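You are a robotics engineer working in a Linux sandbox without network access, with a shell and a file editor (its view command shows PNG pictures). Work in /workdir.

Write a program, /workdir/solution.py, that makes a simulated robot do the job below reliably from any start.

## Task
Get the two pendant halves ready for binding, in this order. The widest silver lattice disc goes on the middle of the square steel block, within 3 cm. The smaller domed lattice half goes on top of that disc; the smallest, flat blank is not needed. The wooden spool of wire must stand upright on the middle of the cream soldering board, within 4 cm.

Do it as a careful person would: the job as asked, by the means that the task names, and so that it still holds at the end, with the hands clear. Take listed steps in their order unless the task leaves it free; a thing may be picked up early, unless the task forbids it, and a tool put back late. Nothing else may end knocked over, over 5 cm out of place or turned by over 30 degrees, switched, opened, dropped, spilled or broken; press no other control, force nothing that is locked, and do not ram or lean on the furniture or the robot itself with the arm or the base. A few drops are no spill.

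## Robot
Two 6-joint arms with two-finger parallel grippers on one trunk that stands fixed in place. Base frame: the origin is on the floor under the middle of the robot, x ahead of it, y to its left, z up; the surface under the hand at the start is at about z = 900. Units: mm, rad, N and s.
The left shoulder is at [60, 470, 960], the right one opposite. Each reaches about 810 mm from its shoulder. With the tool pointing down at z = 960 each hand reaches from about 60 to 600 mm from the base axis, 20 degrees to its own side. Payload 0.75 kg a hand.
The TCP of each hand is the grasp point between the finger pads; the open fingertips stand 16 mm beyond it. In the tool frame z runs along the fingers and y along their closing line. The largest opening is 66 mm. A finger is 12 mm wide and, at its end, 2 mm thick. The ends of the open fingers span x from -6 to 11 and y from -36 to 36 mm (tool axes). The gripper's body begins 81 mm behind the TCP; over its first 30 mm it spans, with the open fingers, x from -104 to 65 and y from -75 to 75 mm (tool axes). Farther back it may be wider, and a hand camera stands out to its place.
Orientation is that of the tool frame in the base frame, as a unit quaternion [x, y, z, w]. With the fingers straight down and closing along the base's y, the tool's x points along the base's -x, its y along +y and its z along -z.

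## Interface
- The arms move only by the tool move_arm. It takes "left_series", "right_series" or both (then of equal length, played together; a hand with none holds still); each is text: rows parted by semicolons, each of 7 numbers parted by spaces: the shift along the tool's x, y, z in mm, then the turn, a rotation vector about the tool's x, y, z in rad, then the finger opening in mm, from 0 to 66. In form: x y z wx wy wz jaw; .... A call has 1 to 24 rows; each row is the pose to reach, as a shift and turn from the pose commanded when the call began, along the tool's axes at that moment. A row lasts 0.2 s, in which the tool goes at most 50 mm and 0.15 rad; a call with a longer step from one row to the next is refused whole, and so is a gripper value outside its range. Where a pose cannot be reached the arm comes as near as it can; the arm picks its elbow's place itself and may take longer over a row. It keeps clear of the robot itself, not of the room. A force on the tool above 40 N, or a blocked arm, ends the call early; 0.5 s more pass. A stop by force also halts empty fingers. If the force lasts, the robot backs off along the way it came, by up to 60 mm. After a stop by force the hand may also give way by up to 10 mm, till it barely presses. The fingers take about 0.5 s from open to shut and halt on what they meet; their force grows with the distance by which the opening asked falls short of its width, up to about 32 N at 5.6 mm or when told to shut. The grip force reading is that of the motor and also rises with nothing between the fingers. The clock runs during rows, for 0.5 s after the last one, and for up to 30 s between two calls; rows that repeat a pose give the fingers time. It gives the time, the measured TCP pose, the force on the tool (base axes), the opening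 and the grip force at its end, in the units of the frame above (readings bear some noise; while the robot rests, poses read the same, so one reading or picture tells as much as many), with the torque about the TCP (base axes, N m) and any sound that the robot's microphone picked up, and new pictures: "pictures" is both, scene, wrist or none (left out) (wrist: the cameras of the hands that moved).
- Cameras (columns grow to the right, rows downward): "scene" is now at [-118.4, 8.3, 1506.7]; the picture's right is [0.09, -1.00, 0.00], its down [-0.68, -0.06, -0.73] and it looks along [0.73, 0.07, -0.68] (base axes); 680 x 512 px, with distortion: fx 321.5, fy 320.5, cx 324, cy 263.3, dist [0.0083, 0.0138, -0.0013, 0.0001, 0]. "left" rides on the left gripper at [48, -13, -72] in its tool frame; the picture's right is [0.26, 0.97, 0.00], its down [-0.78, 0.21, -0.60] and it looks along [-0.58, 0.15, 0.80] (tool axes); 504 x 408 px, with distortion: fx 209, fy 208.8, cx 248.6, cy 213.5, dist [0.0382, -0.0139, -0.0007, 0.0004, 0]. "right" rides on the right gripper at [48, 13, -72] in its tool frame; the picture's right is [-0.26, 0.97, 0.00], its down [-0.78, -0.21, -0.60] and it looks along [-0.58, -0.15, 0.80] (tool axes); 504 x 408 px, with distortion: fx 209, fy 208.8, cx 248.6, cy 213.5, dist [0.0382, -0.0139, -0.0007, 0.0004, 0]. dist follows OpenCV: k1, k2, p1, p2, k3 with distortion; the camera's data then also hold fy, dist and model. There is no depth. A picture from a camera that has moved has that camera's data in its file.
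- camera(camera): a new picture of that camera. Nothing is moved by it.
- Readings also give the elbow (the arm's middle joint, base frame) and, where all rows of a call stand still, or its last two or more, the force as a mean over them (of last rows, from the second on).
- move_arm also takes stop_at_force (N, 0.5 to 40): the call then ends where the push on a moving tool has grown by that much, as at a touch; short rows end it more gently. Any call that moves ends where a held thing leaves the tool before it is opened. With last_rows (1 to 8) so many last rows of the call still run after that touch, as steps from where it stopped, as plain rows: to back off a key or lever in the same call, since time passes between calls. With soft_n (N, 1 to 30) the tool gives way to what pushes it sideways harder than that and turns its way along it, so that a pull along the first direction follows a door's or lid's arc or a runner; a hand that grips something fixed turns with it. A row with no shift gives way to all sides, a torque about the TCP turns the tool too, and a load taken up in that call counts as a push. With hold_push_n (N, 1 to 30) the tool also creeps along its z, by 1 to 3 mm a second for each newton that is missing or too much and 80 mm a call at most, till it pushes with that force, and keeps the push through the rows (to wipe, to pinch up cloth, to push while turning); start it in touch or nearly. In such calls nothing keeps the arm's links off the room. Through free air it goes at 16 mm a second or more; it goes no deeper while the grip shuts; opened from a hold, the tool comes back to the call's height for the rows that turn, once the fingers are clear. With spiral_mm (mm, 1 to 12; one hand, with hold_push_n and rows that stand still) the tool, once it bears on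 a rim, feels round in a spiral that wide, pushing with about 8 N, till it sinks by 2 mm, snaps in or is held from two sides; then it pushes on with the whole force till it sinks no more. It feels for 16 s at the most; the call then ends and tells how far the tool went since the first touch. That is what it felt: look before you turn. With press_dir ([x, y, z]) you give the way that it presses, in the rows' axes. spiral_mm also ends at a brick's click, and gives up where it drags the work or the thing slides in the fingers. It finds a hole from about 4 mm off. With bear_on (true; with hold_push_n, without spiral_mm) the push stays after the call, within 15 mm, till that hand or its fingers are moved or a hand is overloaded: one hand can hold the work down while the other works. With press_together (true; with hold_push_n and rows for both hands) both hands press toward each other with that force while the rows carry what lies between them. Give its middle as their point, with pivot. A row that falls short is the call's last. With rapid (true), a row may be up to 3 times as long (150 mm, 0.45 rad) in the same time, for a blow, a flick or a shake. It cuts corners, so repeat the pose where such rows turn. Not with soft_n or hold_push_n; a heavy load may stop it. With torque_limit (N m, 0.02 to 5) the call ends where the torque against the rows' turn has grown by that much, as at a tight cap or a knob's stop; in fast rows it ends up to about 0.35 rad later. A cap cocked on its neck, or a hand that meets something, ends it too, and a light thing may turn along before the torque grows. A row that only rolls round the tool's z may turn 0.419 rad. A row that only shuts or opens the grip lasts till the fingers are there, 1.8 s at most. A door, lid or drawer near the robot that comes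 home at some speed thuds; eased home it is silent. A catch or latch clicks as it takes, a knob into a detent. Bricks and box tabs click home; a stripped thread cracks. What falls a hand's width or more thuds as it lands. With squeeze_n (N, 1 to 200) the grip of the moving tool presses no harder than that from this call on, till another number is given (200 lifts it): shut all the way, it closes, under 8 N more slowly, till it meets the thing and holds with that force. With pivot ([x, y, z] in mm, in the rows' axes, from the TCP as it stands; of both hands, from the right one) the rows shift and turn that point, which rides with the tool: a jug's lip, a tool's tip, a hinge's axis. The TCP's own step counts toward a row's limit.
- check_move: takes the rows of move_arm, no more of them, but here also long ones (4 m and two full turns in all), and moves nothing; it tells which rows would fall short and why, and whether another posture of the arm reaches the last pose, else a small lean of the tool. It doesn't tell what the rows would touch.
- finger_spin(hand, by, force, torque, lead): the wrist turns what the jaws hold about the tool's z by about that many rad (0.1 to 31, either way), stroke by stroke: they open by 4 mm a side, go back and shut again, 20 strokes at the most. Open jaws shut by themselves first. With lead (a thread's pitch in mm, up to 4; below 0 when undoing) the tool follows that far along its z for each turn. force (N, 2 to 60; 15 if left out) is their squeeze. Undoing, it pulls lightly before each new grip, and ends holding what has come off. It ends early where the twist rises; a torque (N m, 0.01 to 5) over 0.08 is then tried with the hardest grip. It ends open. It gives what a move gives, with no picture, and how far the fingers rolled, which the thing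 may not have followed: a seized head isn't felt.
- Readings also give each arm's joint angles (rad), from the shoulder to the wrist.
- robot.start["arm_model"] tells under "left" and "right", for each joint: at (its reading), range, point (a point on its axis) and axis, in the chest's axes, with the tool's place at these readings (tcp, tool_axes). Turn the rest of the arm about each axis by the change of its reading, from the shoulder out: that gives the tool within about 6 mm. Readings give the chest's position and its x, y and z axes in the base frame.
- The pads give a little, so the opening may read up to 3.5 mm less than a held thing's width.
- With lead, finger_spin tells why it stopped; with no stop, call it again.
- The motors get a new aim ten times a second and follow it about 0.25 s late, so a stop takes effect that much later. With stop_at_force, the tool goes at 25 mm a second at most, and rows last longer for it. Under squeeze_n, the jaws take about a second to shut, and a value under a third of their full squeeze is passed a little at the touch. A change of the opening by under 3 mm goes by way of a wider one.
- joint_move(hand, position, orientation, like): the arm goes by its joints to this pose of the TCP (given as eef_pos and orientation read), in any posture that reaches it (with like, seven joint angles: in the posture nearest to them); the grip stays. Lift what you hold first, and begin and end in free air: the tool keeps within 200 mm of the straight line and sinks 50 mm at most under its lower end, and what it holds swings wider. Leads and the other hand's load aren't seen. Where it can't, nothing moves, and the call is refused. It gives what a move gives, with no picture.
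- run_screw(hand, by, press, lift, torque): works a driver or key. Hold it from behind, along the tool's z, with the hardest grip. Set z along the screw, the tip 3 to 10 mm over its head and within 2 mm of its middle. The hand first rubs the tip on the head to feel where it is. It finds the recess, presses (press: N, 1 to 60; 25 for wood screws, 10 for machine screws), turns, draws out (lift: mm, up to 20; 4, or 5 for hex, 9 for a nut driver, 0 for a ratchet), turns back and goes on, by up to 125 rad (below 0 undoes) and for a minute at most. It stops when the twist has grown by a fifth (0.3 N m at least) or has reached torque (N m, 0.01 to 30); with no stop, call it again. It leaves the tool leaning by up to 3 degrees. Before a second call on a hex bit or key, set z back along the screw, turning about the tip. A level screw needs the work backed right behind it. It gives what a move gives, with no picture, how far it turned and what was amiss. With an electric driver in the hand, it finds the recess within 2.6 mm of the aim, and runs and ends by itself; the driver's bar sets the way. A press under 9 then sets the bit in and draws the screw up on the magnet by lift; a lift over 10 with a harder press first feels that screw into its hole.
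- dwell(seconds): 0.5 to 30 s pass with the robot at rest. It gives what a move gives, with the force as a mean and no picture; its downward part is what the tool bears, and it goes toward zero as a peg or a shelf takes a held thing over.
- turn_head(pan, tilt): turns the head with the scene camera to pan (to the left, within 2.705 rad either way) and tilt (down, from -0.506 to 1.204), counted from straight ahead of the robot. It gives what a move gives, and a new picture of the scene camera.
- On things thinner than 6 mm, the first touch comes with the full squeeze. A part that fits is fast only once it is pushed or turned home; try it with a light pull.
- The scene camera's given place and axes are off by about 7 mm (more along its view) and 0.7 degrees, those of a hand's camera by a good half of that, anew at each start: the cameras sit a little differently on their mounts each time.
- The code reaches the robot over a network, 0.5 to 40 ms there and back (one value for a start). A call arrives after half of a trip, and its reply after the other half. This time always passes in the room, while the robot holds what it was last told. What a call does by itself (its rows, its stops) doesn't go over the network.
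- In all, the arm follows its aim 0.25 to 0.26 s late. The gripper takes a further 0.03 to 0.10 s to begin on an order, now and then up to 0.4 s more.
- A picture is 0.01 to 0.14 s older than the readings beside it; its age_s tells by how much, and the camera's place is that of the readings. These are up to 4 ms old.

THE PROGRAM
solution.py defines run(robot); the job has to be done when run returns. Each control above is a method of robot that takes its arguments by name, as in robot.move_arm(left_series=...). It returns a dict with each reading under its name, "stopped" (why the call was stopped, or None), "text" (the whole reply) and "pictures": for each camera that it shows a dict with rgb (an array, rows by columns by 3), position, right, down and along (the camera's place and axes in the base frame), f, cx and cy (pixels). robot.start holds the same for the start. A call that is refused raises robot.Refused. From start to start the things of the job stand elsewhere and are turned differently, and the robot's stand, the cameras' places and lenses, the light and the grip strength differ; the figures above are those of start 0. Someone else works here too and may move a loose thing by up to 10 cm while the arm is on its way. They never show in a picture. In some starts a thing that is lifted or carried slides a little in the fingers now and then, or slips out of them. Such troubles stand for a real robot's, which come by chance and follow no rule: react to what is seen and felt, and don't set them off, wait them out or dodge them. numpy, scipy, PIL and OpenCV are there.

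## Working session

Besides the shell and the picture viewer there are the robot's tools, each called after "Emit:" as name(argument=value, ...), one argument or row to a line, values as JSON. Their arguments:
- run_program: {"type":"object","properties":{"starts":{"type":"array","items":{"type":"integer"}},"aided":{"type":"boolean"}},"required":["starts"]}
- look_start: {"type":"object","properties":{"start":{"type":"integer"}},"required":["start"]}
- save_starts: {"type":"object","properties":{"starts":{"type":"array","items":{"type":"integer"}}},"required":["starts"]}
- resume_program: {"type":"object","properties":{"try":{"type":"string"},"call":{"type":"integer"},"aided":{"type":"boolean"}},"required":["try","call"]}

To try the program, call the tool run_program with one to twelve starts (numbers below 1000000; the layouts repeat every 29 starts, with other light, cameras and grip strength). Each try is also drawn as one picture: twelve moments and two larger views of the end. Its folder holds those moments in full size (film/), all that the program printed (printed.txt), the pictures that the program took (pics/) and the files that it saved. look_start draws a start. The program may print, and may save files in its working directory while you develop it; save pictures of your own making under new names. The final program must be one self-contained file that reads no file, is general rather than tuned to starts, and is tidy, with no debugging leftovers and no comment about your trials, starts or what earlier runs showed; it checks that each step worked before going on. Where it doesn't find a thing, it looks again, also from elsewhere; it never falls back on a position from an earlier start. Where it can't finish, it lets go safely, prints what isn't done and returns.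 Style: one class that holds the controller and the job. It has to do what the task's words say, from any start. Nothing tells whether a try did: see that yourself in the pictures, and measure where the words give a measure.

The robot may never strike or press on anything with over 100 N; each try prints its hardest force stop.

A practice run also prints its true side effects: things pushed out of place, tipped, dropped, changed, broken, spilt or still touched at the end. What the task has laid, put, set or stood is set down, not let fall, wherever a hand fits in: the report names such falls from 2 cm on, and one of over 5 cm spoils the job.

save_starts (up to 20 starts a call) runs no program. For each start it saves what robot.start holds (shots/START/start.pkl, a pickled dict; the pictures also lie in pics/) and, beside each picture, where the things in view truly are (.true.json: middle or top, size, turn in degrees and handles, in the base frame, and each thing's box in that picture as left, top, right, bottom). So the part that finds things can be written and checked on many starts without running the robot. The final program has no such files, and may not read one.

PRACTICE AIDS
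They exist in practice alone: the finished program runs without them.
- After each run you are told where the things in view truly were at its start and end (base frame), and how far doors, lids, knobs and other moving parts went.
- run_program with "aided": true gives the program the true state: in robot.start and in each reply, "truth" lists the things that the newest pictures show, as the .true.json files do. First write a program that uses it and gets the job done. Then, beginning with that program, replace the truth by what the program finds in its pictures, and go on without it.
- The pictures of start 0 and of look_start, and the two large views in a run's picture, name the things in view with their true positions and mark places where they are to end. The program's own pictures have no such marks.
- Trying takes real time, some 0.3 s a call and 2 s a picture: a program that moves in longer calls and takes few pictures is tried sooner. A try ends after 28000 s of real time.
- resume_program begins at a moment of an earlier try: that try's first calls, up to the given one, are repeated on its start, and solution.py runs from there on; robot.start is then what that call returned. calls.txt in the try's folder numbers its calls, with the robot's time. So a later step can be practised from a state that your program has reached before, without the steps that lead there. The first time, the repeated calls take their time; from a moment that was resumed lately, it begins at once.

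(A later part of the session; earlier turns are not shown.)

Emit:
run_program(
  starts=[231,232,233,234,235,236,237,238,239,240,241,243],
)

```text
start 231: the program ran to its end; ended at 209 s after 125 calls; force stops 0; side effects: none; picture: runs/047_start231/film.png
truly, at the start (base frame, mm): part-formed pendant half middle [434.0, 67.0, 902.0], turned 10.0 degrees; steel bench block top [535.0, -12.0, 920.0], turned -15.0 degrees; finished pendant half middle [258.0, 19.0, 904.0], turned -16.0 degrees; binding wire spool middle [547.0, -150.0, 925.0], turned -89.0 degrees; soldering board top [338.0, -195.0, 914.0], turned 6.0 degrees; soldering board middle [338.0, -195.0, 907.0], turned 8.0 degrees; steel bench block middle [535.0, -12.0, 910.0], turned -9.0 degrees; silver ring middle [543.0, -346.0, 906.0], turned -90.0 degrees; silver ring middle [535.0, -370.0, 906.0], turned -90.0 degrees; parts dish middle [555.0, -363.0, 909.0], turned -90.0 degrees; silver ring middle [567.0, -346.0, 906.0], turned -90.0 degrees; silver ring middle [555.0, -384.0, 906.0], turned -90.0 degrees; silver ring middle [575.0, -370.0, 906.0], turned -90.0 degrees; medium doming die middle [560.0, 270.0, 926.0], turned -90.0 degrees; hand file middle [630.0, -358.0, 911.0], turned -86.0 degrees; pendant blank middle [565.0, -473.0, 901.0], turned -90.0 degrees
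truly, at the end (base frame, mm): part-formed pendant half middle [536.0, -8.0, 922.0], turned -15.0 degrees; steel bench block top [535.0, -12.0, 920.0], turned -15.0 degrees; finished pendant half middle [537.0, -9.0, 926.0], turned -39.0 degrees; binding wire spool middle [331.0, -195.0, 939.0], turned -77.0 degrees; soldering board top [338.0, -195.0, 914.0], turned 6.0 degrees; nail brush middle [512.0, -800.0, 917.0], turned -90.0 degrees; gas knob middle [560.0, -593.0, 1056.0], turned to 0.0 degrees (shut 0.0, open 90.0); spark button middle [551.0, -568.0, 1025.0], slid to -0.0 (shut 0.0, open 5.0); smallest ball punch middle [560.0, 674.0, 950.0], turned -90.0 degrees; slim ball punch middle [560.0, 622.0, 951.0], turned -90.0 degrees; butane torch middle [566.0, -609.0, 972.0], turned -70.0 degrees; smaller ball punch middle [560.0, 570.0, 952.0], turned -90.0 degrees; punch rack middle [560.0, 570.0, 920.0], turned -90.0 degrees; small ball punch middle [560.0, 518.0, 953.0], turned -90.0 degrees
truly, parts that move: gas knob turns from 0 (shut) to 90 (open) degrees: 0 at the start, 0 to 0 on the way, 0 at the end; spark button slides from 0 (shut) to 5 (open) mm: -0 at the start, -0 to -0 on the way, -0 at the end; chain-nose pliers handle turns from 0 (shut) to 28 (open) degrees: 0 at the start, 0 to 0 on the way, 0 at the end; sweeps drawer slides from 0 (shut) to 260 (open) mm: 0 at the start, 0 to 0 on the way, 0 at the end
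Trouble: looking for the disc at [436.  68.] showed nothing.
Trouble: looking for the disc at [262.  20.] showed dome.
The disc is 3 mm from the middle of the block.
The dome is 3 mm from the middle of the block.
The spool is 8 mm from the middle of the board.
The job is done.

start 232: the program ran to its end; ended at 197 s after 132 calls; force stops 0; side effects: none; picture: runs/047_start232/film.png
truly, at the start (base frame, mm): part-formed pendant half middle [461.0, 305.0, 902.0], turned 46.0 degrees; steel bench block top [600.0, 221.0, 920.0], turned 63.0 degrees; finished pendant half middle [325.0, 286.0, 904.0], turned 131.0 degrees; binding wire spool middle [679.0, 56.0, 925.0], turned -179.0 degrees; soldering board top [400.0, 82.0, 914.0], turned -11.0 degrees; soldering board middle [400.0, 82.0, 907.0], turned -9.0 degrees; steel bench block middle [600.0, 221.0, 910.0], turned 69.0 degrees; silver ring middle [593.0, -140.0, 906.0], turned -90.0 degrees; silver ring middle [585.0, -164.0, 906.0], turned -90.0 degrees; medium doming die middle [610.0, 370.0, 926.0], turned -90.0 degrees; parts dish middle [605.0, -157.0, 909.0], turned -90.0 degrees; silver ring middle [617.0, -140.0, 906.0], turned -90.0 degrees; silver ring middle [605.0, -178.0, 906.0], turned -90.0 degrees; silver ring middle [625.0, -164.0, 906.0], turned -90.0 degrees; hand file middle [680.0, -152.0, 911.0], turned -86.0 degrees; pendant blank middle [615.0, -267.0, 901.0], turned -90.0 degrees
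truly, at the end (base frame, mm): part-formed pendant half middle [602.0, 219.0, 922.0], turned 55.0 degrees; steel bench block top [600.0, 221.0, 920.0], turned 63.0 degrees; finished pendant half middle [603.0, 220.0, 926.0], turned 144.0 degrees; binding wire spool middle [402.0, 82.0, 939.0], turned 121.0 degrees; soldering board top [400.0, 82.0, 914.0], turned -11.0 degrees; nail brush middle [562.0, -700.0, 917.0], turned -90.0 degrees; slim ball punch middle [610.0, 722.0, 951.0], turned -90.0 degrees; smaller ball punch middle [610.0, 670.0, 952.0], turned -90.0 degrees; smallest ball punch middle [610.0, 774.0, 950.0], turned -90.0 degrees; small ball punch middle [610.0, 618.0, 953.0], turned -90.0 degrees; punch rack middle [610.0, 670.0, 920.0], turned -90.0 degrees
truly, parts that move: chain-nose pliers handle turns from 0 (shut) to 28 (open) degrees: 0 at the start, 0 to 0 on the way, 0 at the end
Trouble: the disc is no longer under the hand.
The disc is 4 mm from the middle of the block.
The dome is 3 mm from the middle of the block.
The spool is 1 mm from the middle of the board.
The job is done.

start 233: the program ran to its end; ended at 182 s after 122 calls; force stops 0; side effects: none; picture: runs/047_start233/film.png
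truly, at the start (base frame, mm): part-formed pendant half middle [295.0, 302.0, 902.0], turned -1.0 degrees; steel bench block top [486.0, 123.0, 920.0], turned -176.0 degrees; finished pendant half middle [317.0, 102.0, 904.0], turned 85.0 degrees; binding wire spool middle [585.0, 31.0, 925.0], turned -177.0 degrees; soldering board top [371.0, -62.0, 914.0], turned -38.0 degrees; soldering board middle [371.0, -62.0, 907.0], turned -36.0 degrees; steel bench block middle [486.0, 123.0, 910.0], turned -170.0 degrees; silver ring middle [482.0, -263.0, 906.0], turned -90.0 degrees; medium doming die middle [560.0, 320.0, 926.0], turned -90.0 degrees; silver ring middle [474.0, -287.0, 906.0], turned -90.0 degrees; silver ring middle [506.0, -263.0, 906.0], turned -90.0 degrees; parts dish middle [494.0, -280.0, 909.0], turned -90.0 degrees; silver ring middle [494.0, -301.0, 906.0], turned -90.0 degrees; silver ring middle [514.0, -286.0, 906.0], turned -90.0 degrees; hand file middle [569.0, -275.0, 911.0], turned -86.0 degrees; medium ball punch middle [560.0, 516.0, 955.0], turned -90.0 degrees
truly, at the end (base frame, mm): part-formed pendant half middle [488.0, 120.0, 922.0], turned -9.0 degrees; steel bench block top [486.0, 123.0, 920.0], turned -176.0 degrees; finished pendant half middle [489.0, 118.0, 926.0], turned 101.0 degrees; binding wire spool middle [371.0, -60.0, 939.0], turned 164.0 degrees; soldering board top [371.0, -62.0, 914.0], turned -38.0 degrees; nail brush middle [512.0, -750.0, 917.0], turned -90.0 degrees; gas knob middle [499.0, -510.0, 1056.0], turned to 0.0 degrees (shut 0.0, open 90.0); spark button middle [490.0, -484.0, 1025.0], slid to -0.0 (shut 0.0, open 5.0); smallest ball punch middle [560.0, 724.0, 950.0], turned -90.0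 degrees; slim ball punch middle [560.0, 672.0, 951.0], turned -90.0 degrees; butane torch middle [505.0, -526.0, 972.0], turned -70.0 degrees; smaller ball punch middle [560.0, 620.0, 952.0], turned -90.0 degrees; small ball punch middle [560.0, 568.0, 953.0], turned -90.0 degrees; punch rack middle [560.0, 620.0, 920.0], turned -90.0 degrees; medium ball punch middle [560.0, 516.0, 955.0], turned -90.0 degrees
truly, parts that move: gas knob turns from 0 (shut) to 90 (open) degrees: 0 at the start, 0 to 0 on the way, 0 at the end; spark button slides from 0 (shut) to 5 (open) mm: -0 at the start, -0 to -0 on the way, -0 at the end; chain-nose pliers handle turns from 0 (shut) to 28 (open) degrees: 0 at the start, 0 to 0 on the way, 0 at the end
Trouble: the disc is no longer under the hand.
The disc is 2 mm from the middle of the block.
The dome is 3 mm from the middle of the block.
The spool is 2 mm from the middle of the board.
The job is done.

start 234: the program ran to its end; ended at 174 s after 116 calls; force stops 0; side effects: none; picture: runs/047_start234/film.png
truly, at the start (base frame, mm): part-formed pendant half middle [451.0, 289.0, 902.0], turned -116.0 degrees; steel bench block top [638.0, 107.0, 920.0], turned -34.0 degrees; finished pendant half middle [308.0, 41.0, 904.0], turned 92.0 degrees; binding wire spool middle [537.0, 12.0, 925.0], turned -71.0 degrees; soldering board top [370.0, -103.0, 914.0], turned -65.0 degrees; soldering board middle [370.0, -103.0, 907.0], turned -63.0 degrees; medium doming die middle [560.0, 320.0, 926.0], turned -90.0 degrees; steel bench block middle [638.0, 107.0, 910.0], turned -28.0 degrees; silver ring middle [580.0, -263.0, 906.0], turned -90.0 degrees; silver ring middle [572.0, -287.0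, 906.0], turned -90.0 degrees; parts dish middle [592.0, -280.0, 909.0], turned -90.0 degrees; silver ring middle [604.0, -263.0, 906.0], turned -90.0 degrees; silver ring middle [592.0, -301.0, 906.0], turned -90.0 degrees; silver ring middle [612.0, -287.0, 906.0], turned -90.0 degrees; medium ball punch middle [560.0, 516.0, 955.0], turned -90.0 degrees; hand file middle [667.0, -275.0, 911.0], turned -86.0 degrees
truly, at the end (base frame, mm): part-formed pendant half middle [642.0, 105.0, 922.0], turned -132.0 degrees; steel bench block top [638.0, 107.0, 920.0], turned -34.0 degrees; finished pendant half middle [644.0, 107.0, 926.0], turned 118.0 degrees; binding wire spool middle [371.0, -104.0, 939.0], turned -89.0 degrees; soldering board top [370.0, -103.0, 914.0], turned -65.0 degrees; nail brush middle [512.0, -750.0, 917.0], turned -90.0 degrees; smallest ball punch middle [560.0, 724.0, 950.0], turned -90.0 degrees; slim ball punch middle [560.0, 672.0, 951.0], turned -90.0 degrees; smaller ball punch middle [560.0, 620.0, 952.0], turned -90.0 degrees; small ball punch middle [560.0, 568.0, 953.0], turned -90.0 degrees; punch rack middle [560.0, 620.0, 920.0], turned -90.0 degrees; medium ball punch middle [560.0, 516.0, 955.0], turned -90.0 degrees; gas knob middle [597.0, -510.0, 1056.0], turned to 0.0 degrees (shut 0.0, open 90.0)
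truly, parts that move: gas knob turns from 0 (shut) to 90 (open) degrees: 0 at the start, 0 to 0 on the way, 0 at the end; chain-nose pliers handle turns from 0 (shut) to 28 (open) degrees: 0 at the start, 0 to 0 on the way, 0 at the end
The disc is 8 mm from the middle of the block.
The dome is 16 mm from the middle of the block.
The spool is 2 mm from the middle of the board.
The job is done.

start 235: the program ran to its end; ended at 169 s after 117 calls; force stops 0; side effects: none; picture: runs/047_start235/film.png
truly, at the start (base frame, mm): part-formed pendant half middle [357.0, 235.0, 902.0], turned -152.0 degrees; steel bench block top [491.0, 194.0, 920.0], turned 81.0 degrees; finished pendant half middle [394.0, 85.0, 904.0], turned -83.0 degrees; binding wire spool middle [634.0, 77.0, 925.0], turned 116.0 degrees; soldering board top [327.0, -112.0, 914.0], turned -156.0 degrees; soldering board middle [327.0, -112.0, 907.0], turned -154.0 degrees; steel bench block middle [491.0, 194.0, 910.0], turned 87.0 degrees; medium doming die middle [560.0, 320.0, 926.0], turned -90.0 degrees; silver ring middle [543.0, -227.0, 906.0], turned -90.0 degrees; silver ring middle [535.0, -251.0, 906.0], turned -90.0 degrees; parts dish middle [555.0, -244.0, 909.0], turned -90.0 degrees; silver ring middle [567.0, -227.0, 906.0], turned -90.0 degrees; silver ring middle [555.0, -265.0, 906.0], turned -90.0 degrees; silver ring middle [575.0, -250.0, 906.0], turned -90.0 degrees; hand file middle [630.0, -239.0, 911.0], turned -86.0 degrees; medium ball punch middle [560.0, 516.0, 955.0], turned -90.0 degrees
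truly, at the end (base frame, mm): part-formed pendant half middle [495.0, 189.0, 922.0], turned -153.0 degrees; steel bench block top [491.0, 194.0, 920.0], turned 81.0 degrees; finished pendant half middle [497.0, 187.0, 926.0], turned -65.0 degrees; binding wire spool middle [328.0, -114.0, 939.0], turned 85.0 degrees; soldering board top [327.0, -112.0, 914.0], turned -156.0 degrees; nail brush middle [512.0, -750.0, 917.0], turned -90.0 degrees; smallest ball punch middle [560.0, 724.0, 950.0], turned -90.0 degrees; slim ball punch middle [560.0, 672.0, 951.0], turned -90.0 degrees; smaller ball punch middle [560.0, 620.0, 952.0], turned -90.0 degrees; small ball punch middle [560.0, 568.0, 953.0], turned -90.0 degrees; punch rack middle [560.0, 620.0, 920.0], turned -90.0 degrees; gas knob middle [560.0, -474.0, 1056.0], turned to 0.0 degrees (shut 0.0, open 90.0); medium ball punch middle [560.0, 516.0, 955.0], turned -90.0 degrees; spark button middle [551.0, -448.0, 1025.0], slid to -0.0 (shut 0.0, open 5.0)
truly, parts that move: gas knob turns from 0 (shut) to 90 (open) degrees: 0 at the start, 0 to 0 on the way, 0 at the end; spark button slides from 0 (shut) to 5 (open) mm: -0 at the start, -0 to -0 on the way, -0 at the end; chain-nose pliers handle turns from 0 (shut) to 28 (open) degrees: 0 at the start, 0 to 0 on the way, 0 at the end
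The disc is 6 mm from the middle of the block.
The dome is 13 mm from the middle of the block.
The spool is 2 mm from the middle of the board.
The job is done.

start 236: the program ran to its end; ended at 183 s after 119 calls; force stops 0; side effects: none; picture: runs/047_start236/film.png
truly, at the start (base frame, mm): part-formed pendant half middle [377.0, 209.0, 902.0], turned -39.0 degrees; steel bench block top [512.0, 194.0, 920.0], turned -139.0 degrees; finished pendant half middle [280.0, 58.0, 904.0], turned -30.0 degrees; binding wire spool middle [611.0, -61.0, 925.0], turned 179.0 degrees; soldering board top [332.0, -167.0, 914.0], turned -2.0 degrees; soldering board middle [332.0, -167.0, 907.0], turned 0.0 degrees; steel bench block middle [512.0, 194.0, 910.0], turned -133.0 degrees; silver ring middle [543.0, -295.0, 906.0], turned -90.0 degrees; silver ring middle [535.0, -319.0, 906.0], turned -90.0 degrees; parts dish middle [555.0, -312.0, 909.0], turned -90.0 degrees; silver ring middle [567.0, -295.0, 906.0], turned -90.0 degrees; medium doming die middle [560.0, 320.0, 926.0], turned -90.0 degrees; silver ring middle [555.0, -333.0, 906.0], turned -90.0 degrees; silver ring middle [575.0, -318.0, 906.0], turned -90.0 degrees; hand file middle [630.0, -307.0, 911.0], turned -86.0 degrees
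truly, at the end (base frame, mm): part-formed pendant half middle [515.0, 194.0, 922.0], turned -41.0 degrees; steel bench block top [512.0, 194.0, 920.0], turned -139.0 degrees; finished pendant half middle [515.0, 192.0, 926.0], turned -1.0 degrees; binding wire spool middle [331.0, -169.0, 939.0], turned -170.0 degrees; soldering board top [332.0, -167.0, 914.0], turned -2.0 degrees; nail brush middle [512.0, -750.0, 917.0], turned -90.0 degrees; gas knob middle [560.0, -542.0, 1056.0], turned to 0.0 degrees (shut 0.0, open 90.0); smallest ball punch middle [560.0, 724.0, 950.0], turned -90.0 degrees; slim ball punch middle [560.0, 672.0, 951.0], turned -90.0 degrees; spark button middle [551.0, -516.0, 1025.0], slid to -0.0 (shut 0.0, open 5.0); smaller ball punch middle [560.0, 620.0, 952.0], turned -90.0 degrees; butane torch middle [566.0, -558.0, 972.0], turned -70.0 degrees; small ball punch middle [560.0, 568.0, 953.0], turned -90.0 degrees; punch rack middle [560.0, 620.0, 920.0], turned -90.0 degrees; medium ball punch middle [560.0, 516.0, 955.0], turned -90.0 degrees
truly, parts that move: gas knob turns from 0 (shut) to 90 (open) degrees: 0 at the start, 0 to 0 on the way, 0 at the end; spark button slides from 0 (shut) to 5 (open) mm: -0 at the start, -0 to -0 on the way, -0 at the end; chain-nose pliers handle turns from 0 (shut) to 28 (open) degrees: 0 at the start, 0 to 0 on the way, 0 at the end; sweeps drawer slides from 0 (shut) to 260 (open) mm: 0 at the start, 0 to 0 on the way, 0 at the end
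Trouble: the disc is no longer under the hand.
The disc is 2 mm from the middle of the block.
The dome is 10 mm from the middle of the block.
The spool is 3 mm from the middle of the board.
The job is done.

start 237: the program ran to its end; ended at 225 s after 157 calls; force stops 0; side effects: none; picture: runs/047_start237/film.png
truly, at the start (base frame, mm): part-formed pendant half middle [290.0, 210.0, 902.0], turned 90.0 degrees; steel bench block top [525.0, 55.0, 920.0], turned -62.0 degrees; finished pendant half middle [363.0, -8.0, 904.0], turned -57.0 degrees; binding wire spool middle [535.0, -152.0, 925.0], turned 45.0 degrees; soldering board top [343.0, -154.0, 914.0], turned 116.0 degrees; soldering board middle [343.0, -154.0, 907.0], turned 118.0 degrees; silver ring middle [463.0, -363.0, 906.0], turned -90.0 degrees; steel bench block middle [525.0, 55.0, 910.0], turned -56.0 degrees; silver ring middle [455.0, -387.0, 906.0], turned -90.0 degrees; silver ring middle [487.0, -363.0, 906.0], turned -90.0 degrees; parts dish middle [475.0, -380.0, 909.0], turned -90.0 degrees; hand file middle [550.0, -375.0, 911.0], turned -86.0 degrees; silver ring middle [475.0, -401.0, 906.0], turned -90.0 degrees; silver ring middle [495.0, -386.0, 906.0], turned -90.0 degrees; medium doming die middle [560.0, 220.0, 926.0], turned -90.0 degrees; pendant blank middle [485.0, -490.0, 901.0], turned -90.0 degrees
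truly, at the end (base frame, mm): part-formed pendant half middle [526.0, 54.0, 922.0], turned 80.0 degrees; steel bench block top [525.0, 55.0, 920.0], turned -62.0 degrees; finished pendant half middle [527.0, 54.0, 926.0], turned -42.0 degrees; binding wire spool middle [339.0, -156.0, 939.0], turned 61.0 degrees; soldering board top [343.0, -154.0, 914.0], turned 116.0 degrees; gas knob middle [480.0, -610.0, 1056.0], turned to 0.0 degrees (shut 0.0, open 90.0); spark button middle [471.0, -584.0, 1025.0], slid to -0.0 (shut 0.0, open 5.0); butane torch middle [486.0, -626.0, 972.0], turned -70.0 degrees; smallest ball punch middle [560.0, 624.0, 950.0], turned -90.0 degrees; slim ball punch middle [560.0, 572.0, 951.0], turned -90.0 degrees; pendant blank middle [485.0, -490.0, 901.0], turned -90.0 degrees; smaller ball punch middle [560.0, 520.0, 952.0], turned -90.0 degrees; burnt ring middle [580.0, -630.0, 902.0], turned -60.0 degrees
truly, parts that move: gas knob turns from 0 (shut) to 90 (open) degrees: 0 at the start, 0 to 0 on the way, 0 at the end; spark button slides from 0 (shut) to 5 (open) mm: -0 at the start, -0 to -0 on the way, -0 at the end; chain-nose pliers handle turns from 0 (shut) to 28 (open) degrees: 0 at the start, 0 to 0 on the way, 0 at the end
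Trouble: the disc is no longer under the hand.
Trouble: stopped in row 4 (left hand): the held thing left the tool; the commanded pose is now the measured one.
The disc is 2 mm from the middle of the block.
The dome is 10 mm from the middle of the block.
The spool is 4 mm from the middle of the board.
The job is done.

start 238: the program ran to its end; ended at 176 s after 125 calls; force stops 0; side effects: none; picture: runs/047_start238/film.png
truly, at the start (base frame, mm): part-formed pendant half middle [393.0, 434.0, 902.0], turned 49.0 degrees; steel bench block top [603.0, 154.0, 920.0], turned -59.0 degrees; finished pendant half middle [282.0, 272.0, 904.0], turned 78.0 degrees; binding wire spool middle [485.0, 166.0, 925.0], turned -71.0 degrees; soldering board top [323.0, 1.0, 914.0], turned 59.0 degrees; gas knob middle [560.0, -371.0, 1056.0], turned to 0.0 degrees (shut 0.0, open 90.0); spark button middle [551.0, -345.0, 1025.0], slid to -0.0 (shut 0.0, open 5.0); butane torch middle [566.0, -387.0, 972.0], turned -70.0 degrees; medium doming die middle [560.0, 370.0, 926.0], turned -90.0 degrees; nail brush middle [512.0, -700.0, 917.0], turned -90.0 degrees; soldering board middle [323.0, 1.0, 907.0], turned 61.0 degrees; medium ball punch middle [560.0, 566.0, 955.0], turned -90.0 degrees; pendant blank middle [565.0, -251.0, 901.0], turned -90.0 degrees; burnt ring middle [660.0, -391.0, 902.0], turned -60.0 degrees; steel bench block middle [603.0, 154.0, 910.0], turned -53.0 degrees
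truly, at the end (base frame, mm): part-formed pendant half middle [605.0, 156.0, 922.0], turned 23.0 degrees; steel bench block top [603.0, 154.0, 920.0], turned -59.0 degrees; finished pendant half middle [606.0, 156.0, 926.0], turned 92.0 degrees; binding wire spool middle [325.0, 0.0, 939.0], turned -97.0 degrees; soldering board top [323.0, 1.0, 914.0], turned 59.0 degrees; nail brush middle [512.0, -700.0, 917.0], turned -90.0 degrees; slim ball punch middle [560.0, 722.0, 951.0], turned -90.0 degrees; smaller ball punch middle [560.0, 670.0, 952.0], turned -90.0 degrees; smallest ball punch middle [560.0, 774.0, 950.0], turned -90.0 degrees; small ball punch middle [560.0, 618.0, 953.0], turned -90.0 degrees; punch rack middle [560.0, 670.0, 920.0], turned -90.0 degrees; medium ball punch middle [560.0, 566.0, 955.0], turned -90.0 degrees
truly, parts that move: gas knob turns from 0 (shut) to 90 (open) degrees: 0 at the start, 0 to 0 on the way, 0 at the end; spark button slides from 0 (shut) to 5 (open) mm: -0 at the start, -0 to -0 on the way, -0 at the end; chain-nose pliers handle turns from 0 (shut) to 28 (open) degrees: 0 at the start, 0 to 0 on the way, 0 at the end
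The disc is 7 mm from the middle of the block.
The dome is 3 mm from the middle of the block.
The spool is 2 mm from the middle of the board.
The job is done.

start 239: the program ran to its end; ended at 165 s after 113 calls; force stops 0; side effects: none; picture: runs/047_start239/film.png
truly, at the start (base frame, mm): part-formed pendant half middle [465.0, 176.0, 902.0], turned -13.0 degrees; steel bench block top [604.0, 162.0, 920.0], turned -115.0 degrees; finished pendant half middle [373.0, 176.0, 904.0], turned 17.0 degrees; binding wire spool middle [636.0, 29.0, 925.0], turned 16.0 degrees; soldering board top [358.0, -80.0, 914.0], turned -23.0 degrees; soldering board middle [358.0, -80.0, 907.0], turned -21.0 degrees; medium doming die middle [610.0, 320.0, 926.0], turned -90.0 degrees; steel bench block middle [604.0, 162.0, 910.0], turned -109.0 degrees; medium ball punch middle [610.0, 516.0, 955.0], turned -90.0 degrees; silver ring middle [593.0, -232.0, 906.0], turned -90.0 degrees; silver ring middle [585.0, -256.0, 906.0], turned -90.0 degrees; parts dish middle [605.0, -249.0, 909.0], turned -90.0 degrees; silver ring middle [617.0, -232.0, 906.0], turned -90.0 degrees; silver ring middle [605.0, -270.0, 906.0], turned -90.0 degrees; silver ring middle [625.0, -255.0, 906.0], turned -90.0 degrees; small ball punch middle [610.0, 568.0, 953.0], turned -90.0 degrees
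truly, at the end (base frame, mm): part-formed pendant half middle [605.0, 160.0, 922.0], turned -7.0 degrees; steel bench block top [604.0, 162.0, 920.0], turned -115.0 degrees; finished pendant half middle [604.0, 161.0, 926.0], turned 30.0 degrees; binding wire spool middle [357.0, -80.0, 939.0], turned -8.0 degrees; soldering board top [358.0, -80.0, 914.0], turned -23.0 degrees; nail brush middle [562.0, -750.0, 917.0], turned -90.0 degrees; smallest ball punch middle [610.0, 724.0, 950.0], turned -90.0 degrees; slim ball punch middle [610.0, 672.0, 951.0], turned -90.0 degrees; smaller ball punch middle [610.0, 620.0, 952.0], turned -90.0 degrees
truly, parts that move: gas knob turns from 0 (shut) to 90 (open) degrees: 0 at the start, 0 to 0 on the way, 0 at the end; spark button slides from 0 (shut) to 5 (open) mm: -0 at the start, -0 to -0 on the way, -0 at the end; chain-nose pliers handle turns from 0 (shut) to 28 (open) degrees: 0 at the start, 0 to 0 on the way, 0 at the end
The disc is 4 mm from the middle of the block.
The dome is 2 mm from the middle of the block.
The spool is 1 mm from the middle of the board.
The job is done.

start 240: the program ran to its end; ended at 162 s after 110 calls; force stops 0; side effects: none; picture: runs/047_start240/film.png
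truly, at the start (base frame, mm): part-formed pendant half middle [364.0, 334.0, 902.0], turned -70.0 degrees; steel bench block top [544.0, 141.0, 920.0], turned 158.0 degrees; finished pendant half middle [353.0, 225.0, 904.0], turned 1.0 degrees; binding wire spool middle [683.0, 71.0, 925.0], turned 15.0 degrees; soldering board top [310.0, -55.0, 914.0], turned -34.0 degrees; gas knob middle [591.0, -460.0, 1056.0], turned to 0.0 degrees (shut 0.0, open 90.0); steel bench block middle [544.0, 141.0, 910.0], turned 164.0 degrees; spark button middle [582.0, -434.0, 1025.0], slid to -0.0 (shut 0.0, open 5.0); medium doming die middle [560.0, 370.0, 926.0], turned -90.0 degrees; butane torch middle [597.0, -476.0, 972.0], turned -70.0 degrees; soldering board middle [310.0, -55.0, 907.0], turned -32.0 degrees; nail brush middle [512.0, -700.0, 917.0], turned -90.0 degrees; pendant blank middle [596.0, -340.0, 901.0], turned -90.0 degrees; medium ball punch middle [560.0, 566.0, 955.0], turned -90.0 degrees; silver ring middle [566.0, -237.0, 906.0], turned -90.0 degrees; silver ring middle [586.0, -251.0, 906.0], turned -90.0 degrees
truly, at the end (base frame, mm): part-formed pendant half middle [547.0, 140.0, 922.0], turned -86.0 degrees; steel bench block top [544.0, 141.0, 920.0], turned 158.0 degrees; finished pendant half middle [548.0, 141.0, 926.0], turned 3.0 degrees; binding wire spool middle [310.0, -59.0, 939.0], turned -29.0 degrees; soldering board top [310.0, -55.0, 914.0], turned -34.0 degrees; nail brush middle [512.0, -700.0, 917.0], turned -90.0 degrees; slim ball punch middle [560.0, 722.0, 951.0], turned -90.0 degrees; smaller ball punch middle [560.0, 670.0, 952.0], turned -90.0 degrees; smallest ball punch middle [560.0, 774.0, 950.0], turned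 -90.0 degrees; small ball punch middle [560.0, 618.0, 953.0], turned -90.0 degrees; punch rack middle [560.0, 670.0, 920.0], turned -90.0 degrees; medium ball punch middle [560.0, 566.0, 955.0], turned -90.0 degrees
truly, parts that move: gas knob turns from 0 (shut) to 90 (open) degrees: 0 at the start, 0 to 0 on the way, 0 at the end; spark button slides from 0 (shut) to 5 (open) mm: -0 at the start, -0 to -0 on the way, -0 at the end; chain-nose pliers handle turns from 0 (shut) to 28 (open) degrees: 0 at the start, 0 to 0 on the way, 0 at the end
The disc is 4 mm from the middle of the block.
The dome is 4 mm from the middle of the block.
The spool is 5 mm from the middle of the board.
The job is done.

start 241: the program ran to its end; ended at 183 s after 122 calls; force stops 0; side effects: none; picture: runs/047_start241/film.png
truly, at the start (base frame, mm): part-formed pendant half middle [277.0, 260.0, 902.0], turned -154.0 degrees; steel bench block top [514.0, 196.0, 920.0], turned 42.0 degrees; finished pendant half middle [262.0, 197.0, 904.0], turned 7.0 degrees; binding wire spool middle [560.0, -57.0, 925.0], turned 171.0 degrees; soldering board top [305.0, -136.0, 914.0], turned -102.0 degrees; soldering board middle [305.0, -136.0, 907.0], turned -100.0 degrees; steel bench block middle [514.0, 196.0, 910.0], turned 48.0 degrees; silver ring middle [498.0, -213.0, 906.0], turned -90.0 degrees; silver ring middle [490.0, -237.0, 906.0], turned -90.0 degrees; silver ring middle [522.0, -213.0, 906.0], turned -90.0 degrees; parts dish middle [510.0, -230.0, 909.0], turned -90.0 degrees; silver ring middle [510.0, -251.0, 906.0], turned -90.0 degrees; silver ring middle [530.0, -237.0, 906.0], turned -90.0 degrees; hand file middle [585.0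, -225.0, 911.0], turned -86.0 degrees; medium doming die middle [560.0, 370.0, 926.0], turned -90.0 degrees; pendant blank middle [520.0, -340.0, 901.0], turned -90.0 degrees
truly, at the end (base frame, mm): part-formed pendant half middle [518.0, 195.0, 922.0], turned -154.0 degrees; steel bench block top [514.0, 196.0, 920.0], turned 42.0 degrees; finished pendant half middle [518.0, 195.0, 926.0], turned 26.0 degrees; binding wire spool middle [306.0, -139.0, 939.0], turned -175.0 degrees; soldering board top [305.0, -136.0, 914.0], turned -102.0 degrees; nail brush middle [512.0, -700.0, 917.0], turned -90.0 degrees; slim ball punch middle [560.0, 722.0, 951.0], turned -90.0 degrees; smaller ball punch middle [560.0, 670.0, 952.0], turned -90.0 degrees; smallest ball punch middle [560.0, 774.0, 950.0], turned -90.0 degrees; small ball punch middle [560.0, 618.0, 953.0], turned -90.0 degrees; punch rack middle [560.0, 670.0, 920.0], turned -90.0 degrees; gas knob middle [515.0, -460.0, 1056.0], turned to 0.0 degrees (shut 0.0, open 90.0); medium ball punch middle [560.0, 566.0, 955.0], turned -90.0 degrees; spark button middle [506.0, -434.0, 1025.0], slid to -0.0 (shut 0.0, open 5.0); butane torch middle [521.0, -476.0, 972.0], turned -70.0 degrees
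truly, parts that move: gas knob turns from 0 (shut) to 90 (open) degrees: 0 at the start, 0 to 0 on the way, 0 at the end; spark button slides from 0 (shut) to 5 (open) mm: -0 at the start, -0 to -0 on the way, -0 at the end; chain-nose pliers handle turns from 0 (shut) to 28 (open) degrees: 0 at the start, 0 to 0 on the way, 0 at the end
Trouble: the disc is no longer under the hand.
The disc is 4 mm from the middle of the block.
The dome is 2 mm from the middle of the block.
The spool is 3 mm from the middle of the board.
The job is done.

start 243: the program ran to its end; ended at 188 s after 123 calls; force stops 0; side effects: none; picture: runs/047_start243/film.png
truly, at the start (base frame, mm): part-formed pendant half middle [334.0, 307.0, 902.0], turned 35.0 degrees; steel bench block top [524.0, 147.0, 920.0], turned 142.0 degrees; finished pendant half middle [267.0, 103.0, 904.0], turned -45.0 degrees; binding wire spool middle [659.0, 144.0, 925.0], turned 0.0 degrees; soldering board top [316.0, -109.0, 914.0], turned -133.0 degrees; gas knob middle [560.0, -464.0, 1056.0], turned to 0.0 degrees (shut 0.0, open 90.0); spark button middle [551.0, -438.0, 1025.0], slid to -0.0 (shut 0.0, open 5.0); butane torch middle [566.0, -480.0, 972.0], turned -70.0 degrees; steel bench block middle [524.0, 147.0, 910.0], turned 148.0 degrees; medium doming die middle [560.0, 320.0, 926.0], turned -90.0 degrees; pendant blank middle [565.0, -344.0, 901.0], turned -90.0 degrees; soldering board middle [316.0, -109.0, 907.0], turned -131.0 degrees; nail brush middle [512.0, -750.0, 917.0], turned -90.0 degrees; parts dish middle [555.0, -234.0, 909.0], turned -90.0 degrees; medium ball punch middle [560.0, 516.0, 955.0], turned -90.0 degrees
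truly, at the end (base frame, mm): part-formed pendant half middle [527.0, 146.0, 922.0], turned 38.0 degrees; steel bench block top [524.0, 147.0, 920.0], turned 142.0 degrees; finished pendant half middle [532.0, 140.0, 927.0], turned -21.0 degrees; binding wire spool middle [317.0, -112.0, 939.0], turned -54.0 degrees; soldering board top [316.0, -109.0, 914.0], turned -133.0 degrees; nail brush middle [512.0, -750.0, 917.0], turned -90.0 degrees; smallest ball punch middle [560.0, 724.0, 950.0], turned -90.0 degrees; slim ball punch middle [560.0, 672.0, 951.0], turned -90.0 degrees; smaller ball punch middle [560.0, 620.0, 952.0], turned -90.0 degrees; small ball punch middle [560.0, 568.0, 953.0], turned -90.0 degrees; punch rack middle [560.0, 620.0, 920.0], turned -90.0 degrees; medium ball punch middle [560.0, 516.0, 955.0], turned -90.0 degrees; gas knob middle [560.0, -464.0, 1056.0], turned to 0.0 degrees (shut 0.0, open 90.0); spark button middle [551.0, -438.0, 1025.0], slid to -0.0 (shut 0.0, open 5.0)
truly, parts that move: gas knob turns from 0 (shut) to 90 (open) degrees: 0 at the start, 0 to 0 on the way, 0 at the end; spark button slides from 0 (shut) to 5 (open) mm: -0 at the start, -0 to -0 on the way, -0 at the end; chain-nose pliers handle turns from 0 (shut) to 28 (open) degrees: 0 at the start, 0 to 0 on the way, 0 at the end
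Trouble: the disc is no longer under the hand.
The disc is 5 mm from the middle of the block.
The dome is 14 mm from the middle of the block.
The spool is 3 mm from the middle of the board.
The job is done.
```

View /workdir/runs/047_start243/film.png

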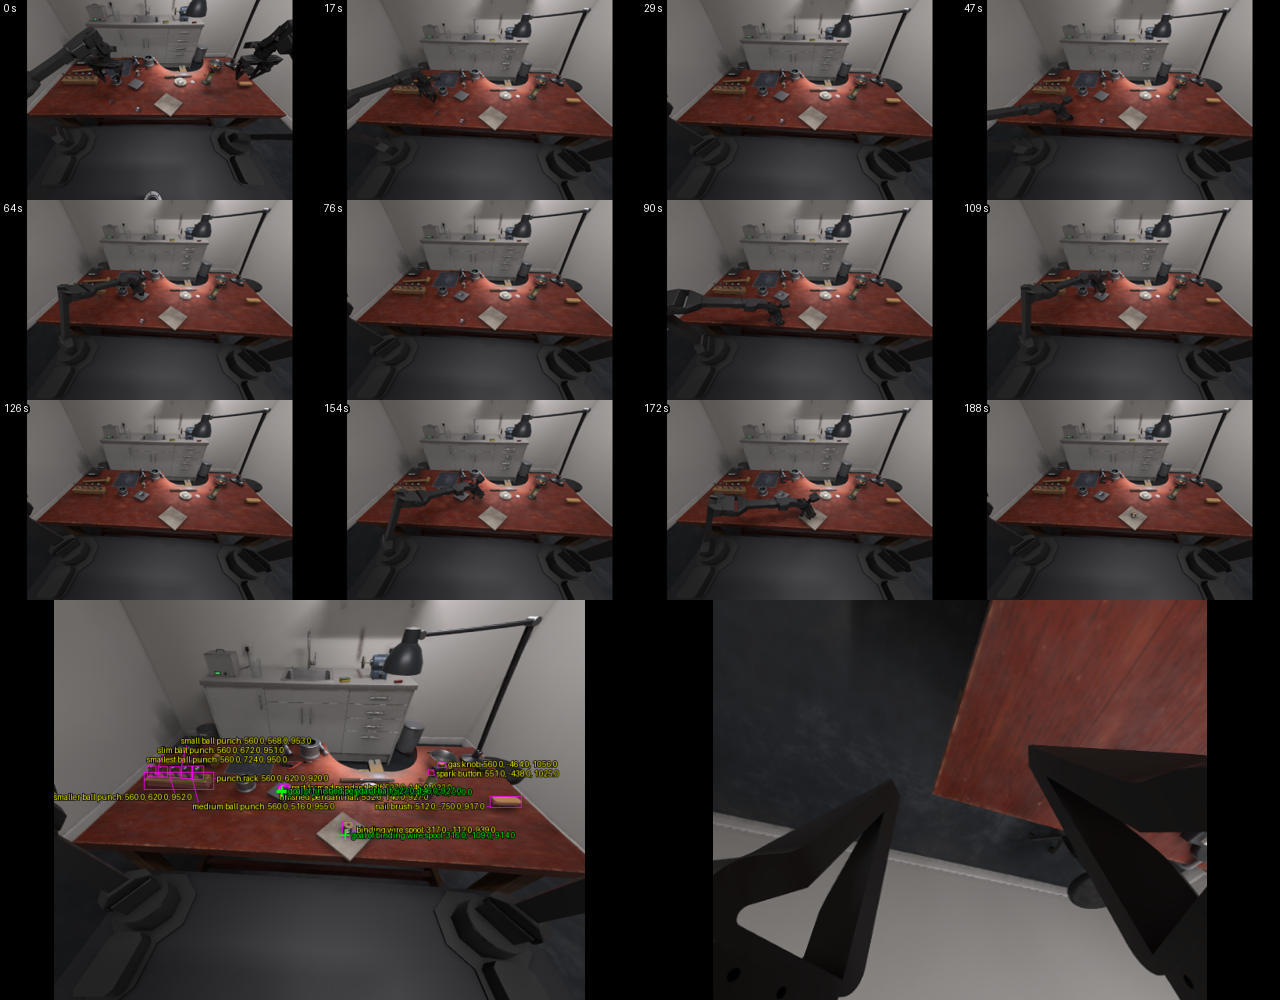

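```bash
cd /workdir && ls runs/047_start243/pics | grep png | tr '\n' ' '; echo; ls runs/047_start237/pics | grep png | tr '\n' ' '; echo; grep -n -i "left the tool" runs/047_start237/calls.txt | cut -c1-300; head -5 runs/047_start237/calls.txt | cut -c1-200; cat mont.py
```

```text
000_left.png 000_right.png 000_scene.png 004_scene.png 007_left.png 009_left.png 011_left.png 015_scene.png 018_left.png 020_left.png 022_left.png 035_left.png 055_left.png 058_scene.png 061_left.png 063_left.png 065_left.png 079_left.png 081_left.png 098_left.png 101_scene.png 105_left.png 107_left.png 120_left.png 143_left.png 147_scene.png 
000_left.png 000_right.png 000_scene.png 004_scene.png 007_left.png 009_left.png 011_left.png 015_scene.png 018_left.png 020_left.png 022_left.png 037_scene.png 040_left.png 042_left.png 045_left.png 062_left.png 085_left.png 089_scene.png 093_left.png 095_left.png 097_left.png 113_left.png 118_left.png 139_left.png 142_scene.png 144_right.png 147_right.png 156_right.png 179_right.png 182_scene.png 
1 5.4 s move_arm
2 10.2 s move_arm
3 11.3 s turn_head
4 19.9 s move_arm
5 19.9 s camera
import pickle,sys,cv2,numpy as np
def load(s): return pickle.load(open(f'shots/{s}/start.pkl','rb'))
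if __name__=='__main__':
    s=0
    st=load(0)
    im=st['pictures']['scene']['rgb'][150:400,100:560,::-1]
    cv2.imwrite('v/a.png',cv2.resize(im,None,fx=3,fy=3,interpolation=cv2.INTER_CUBIC))
    im=st['pictures']['left']['rgb'][:,:,::-1]
    cv2.imwrite('v/b.png',cv2.resize(im,None,fx=2.5,fy=2.5,interpolation=cv2.INTER_CUBIC))
    ims=[load(s)['pictures']['scene']['rgb'][:,:,::-1] for s in range(1,7)]
    cv2.imwrite('v/c.png',np.vstack([np.hstack(ims[i:i+2]) for i in range(0,6,2)]))
```

```bash
cd /workdir && python3 - <<'E'
import cv2,numpy as np
a=[cv2.imread(f'runs/047_start243/pics/{n}_left.png') for n in('009','011','081','098')]
b=[cv2.imread(f'runs/047_start237/pics/{n}_left.png') for n in('022','040','062','139')]
def z(i,cx,cy): return cv2.resize(i[cy-51:cy+51,cx-63:cx+63],(504,408),interpolation=cv2.INTER_CUBIC)
im=np.vstack([np.hstack(a),np.hstack(b)])
cv2.imwrite('v/chk47.png',cv2.resize(im,None,fx=0.9,fy=0.9,interpolation=cv2.INTER_AREA))
E
```

```text
(no output)
```

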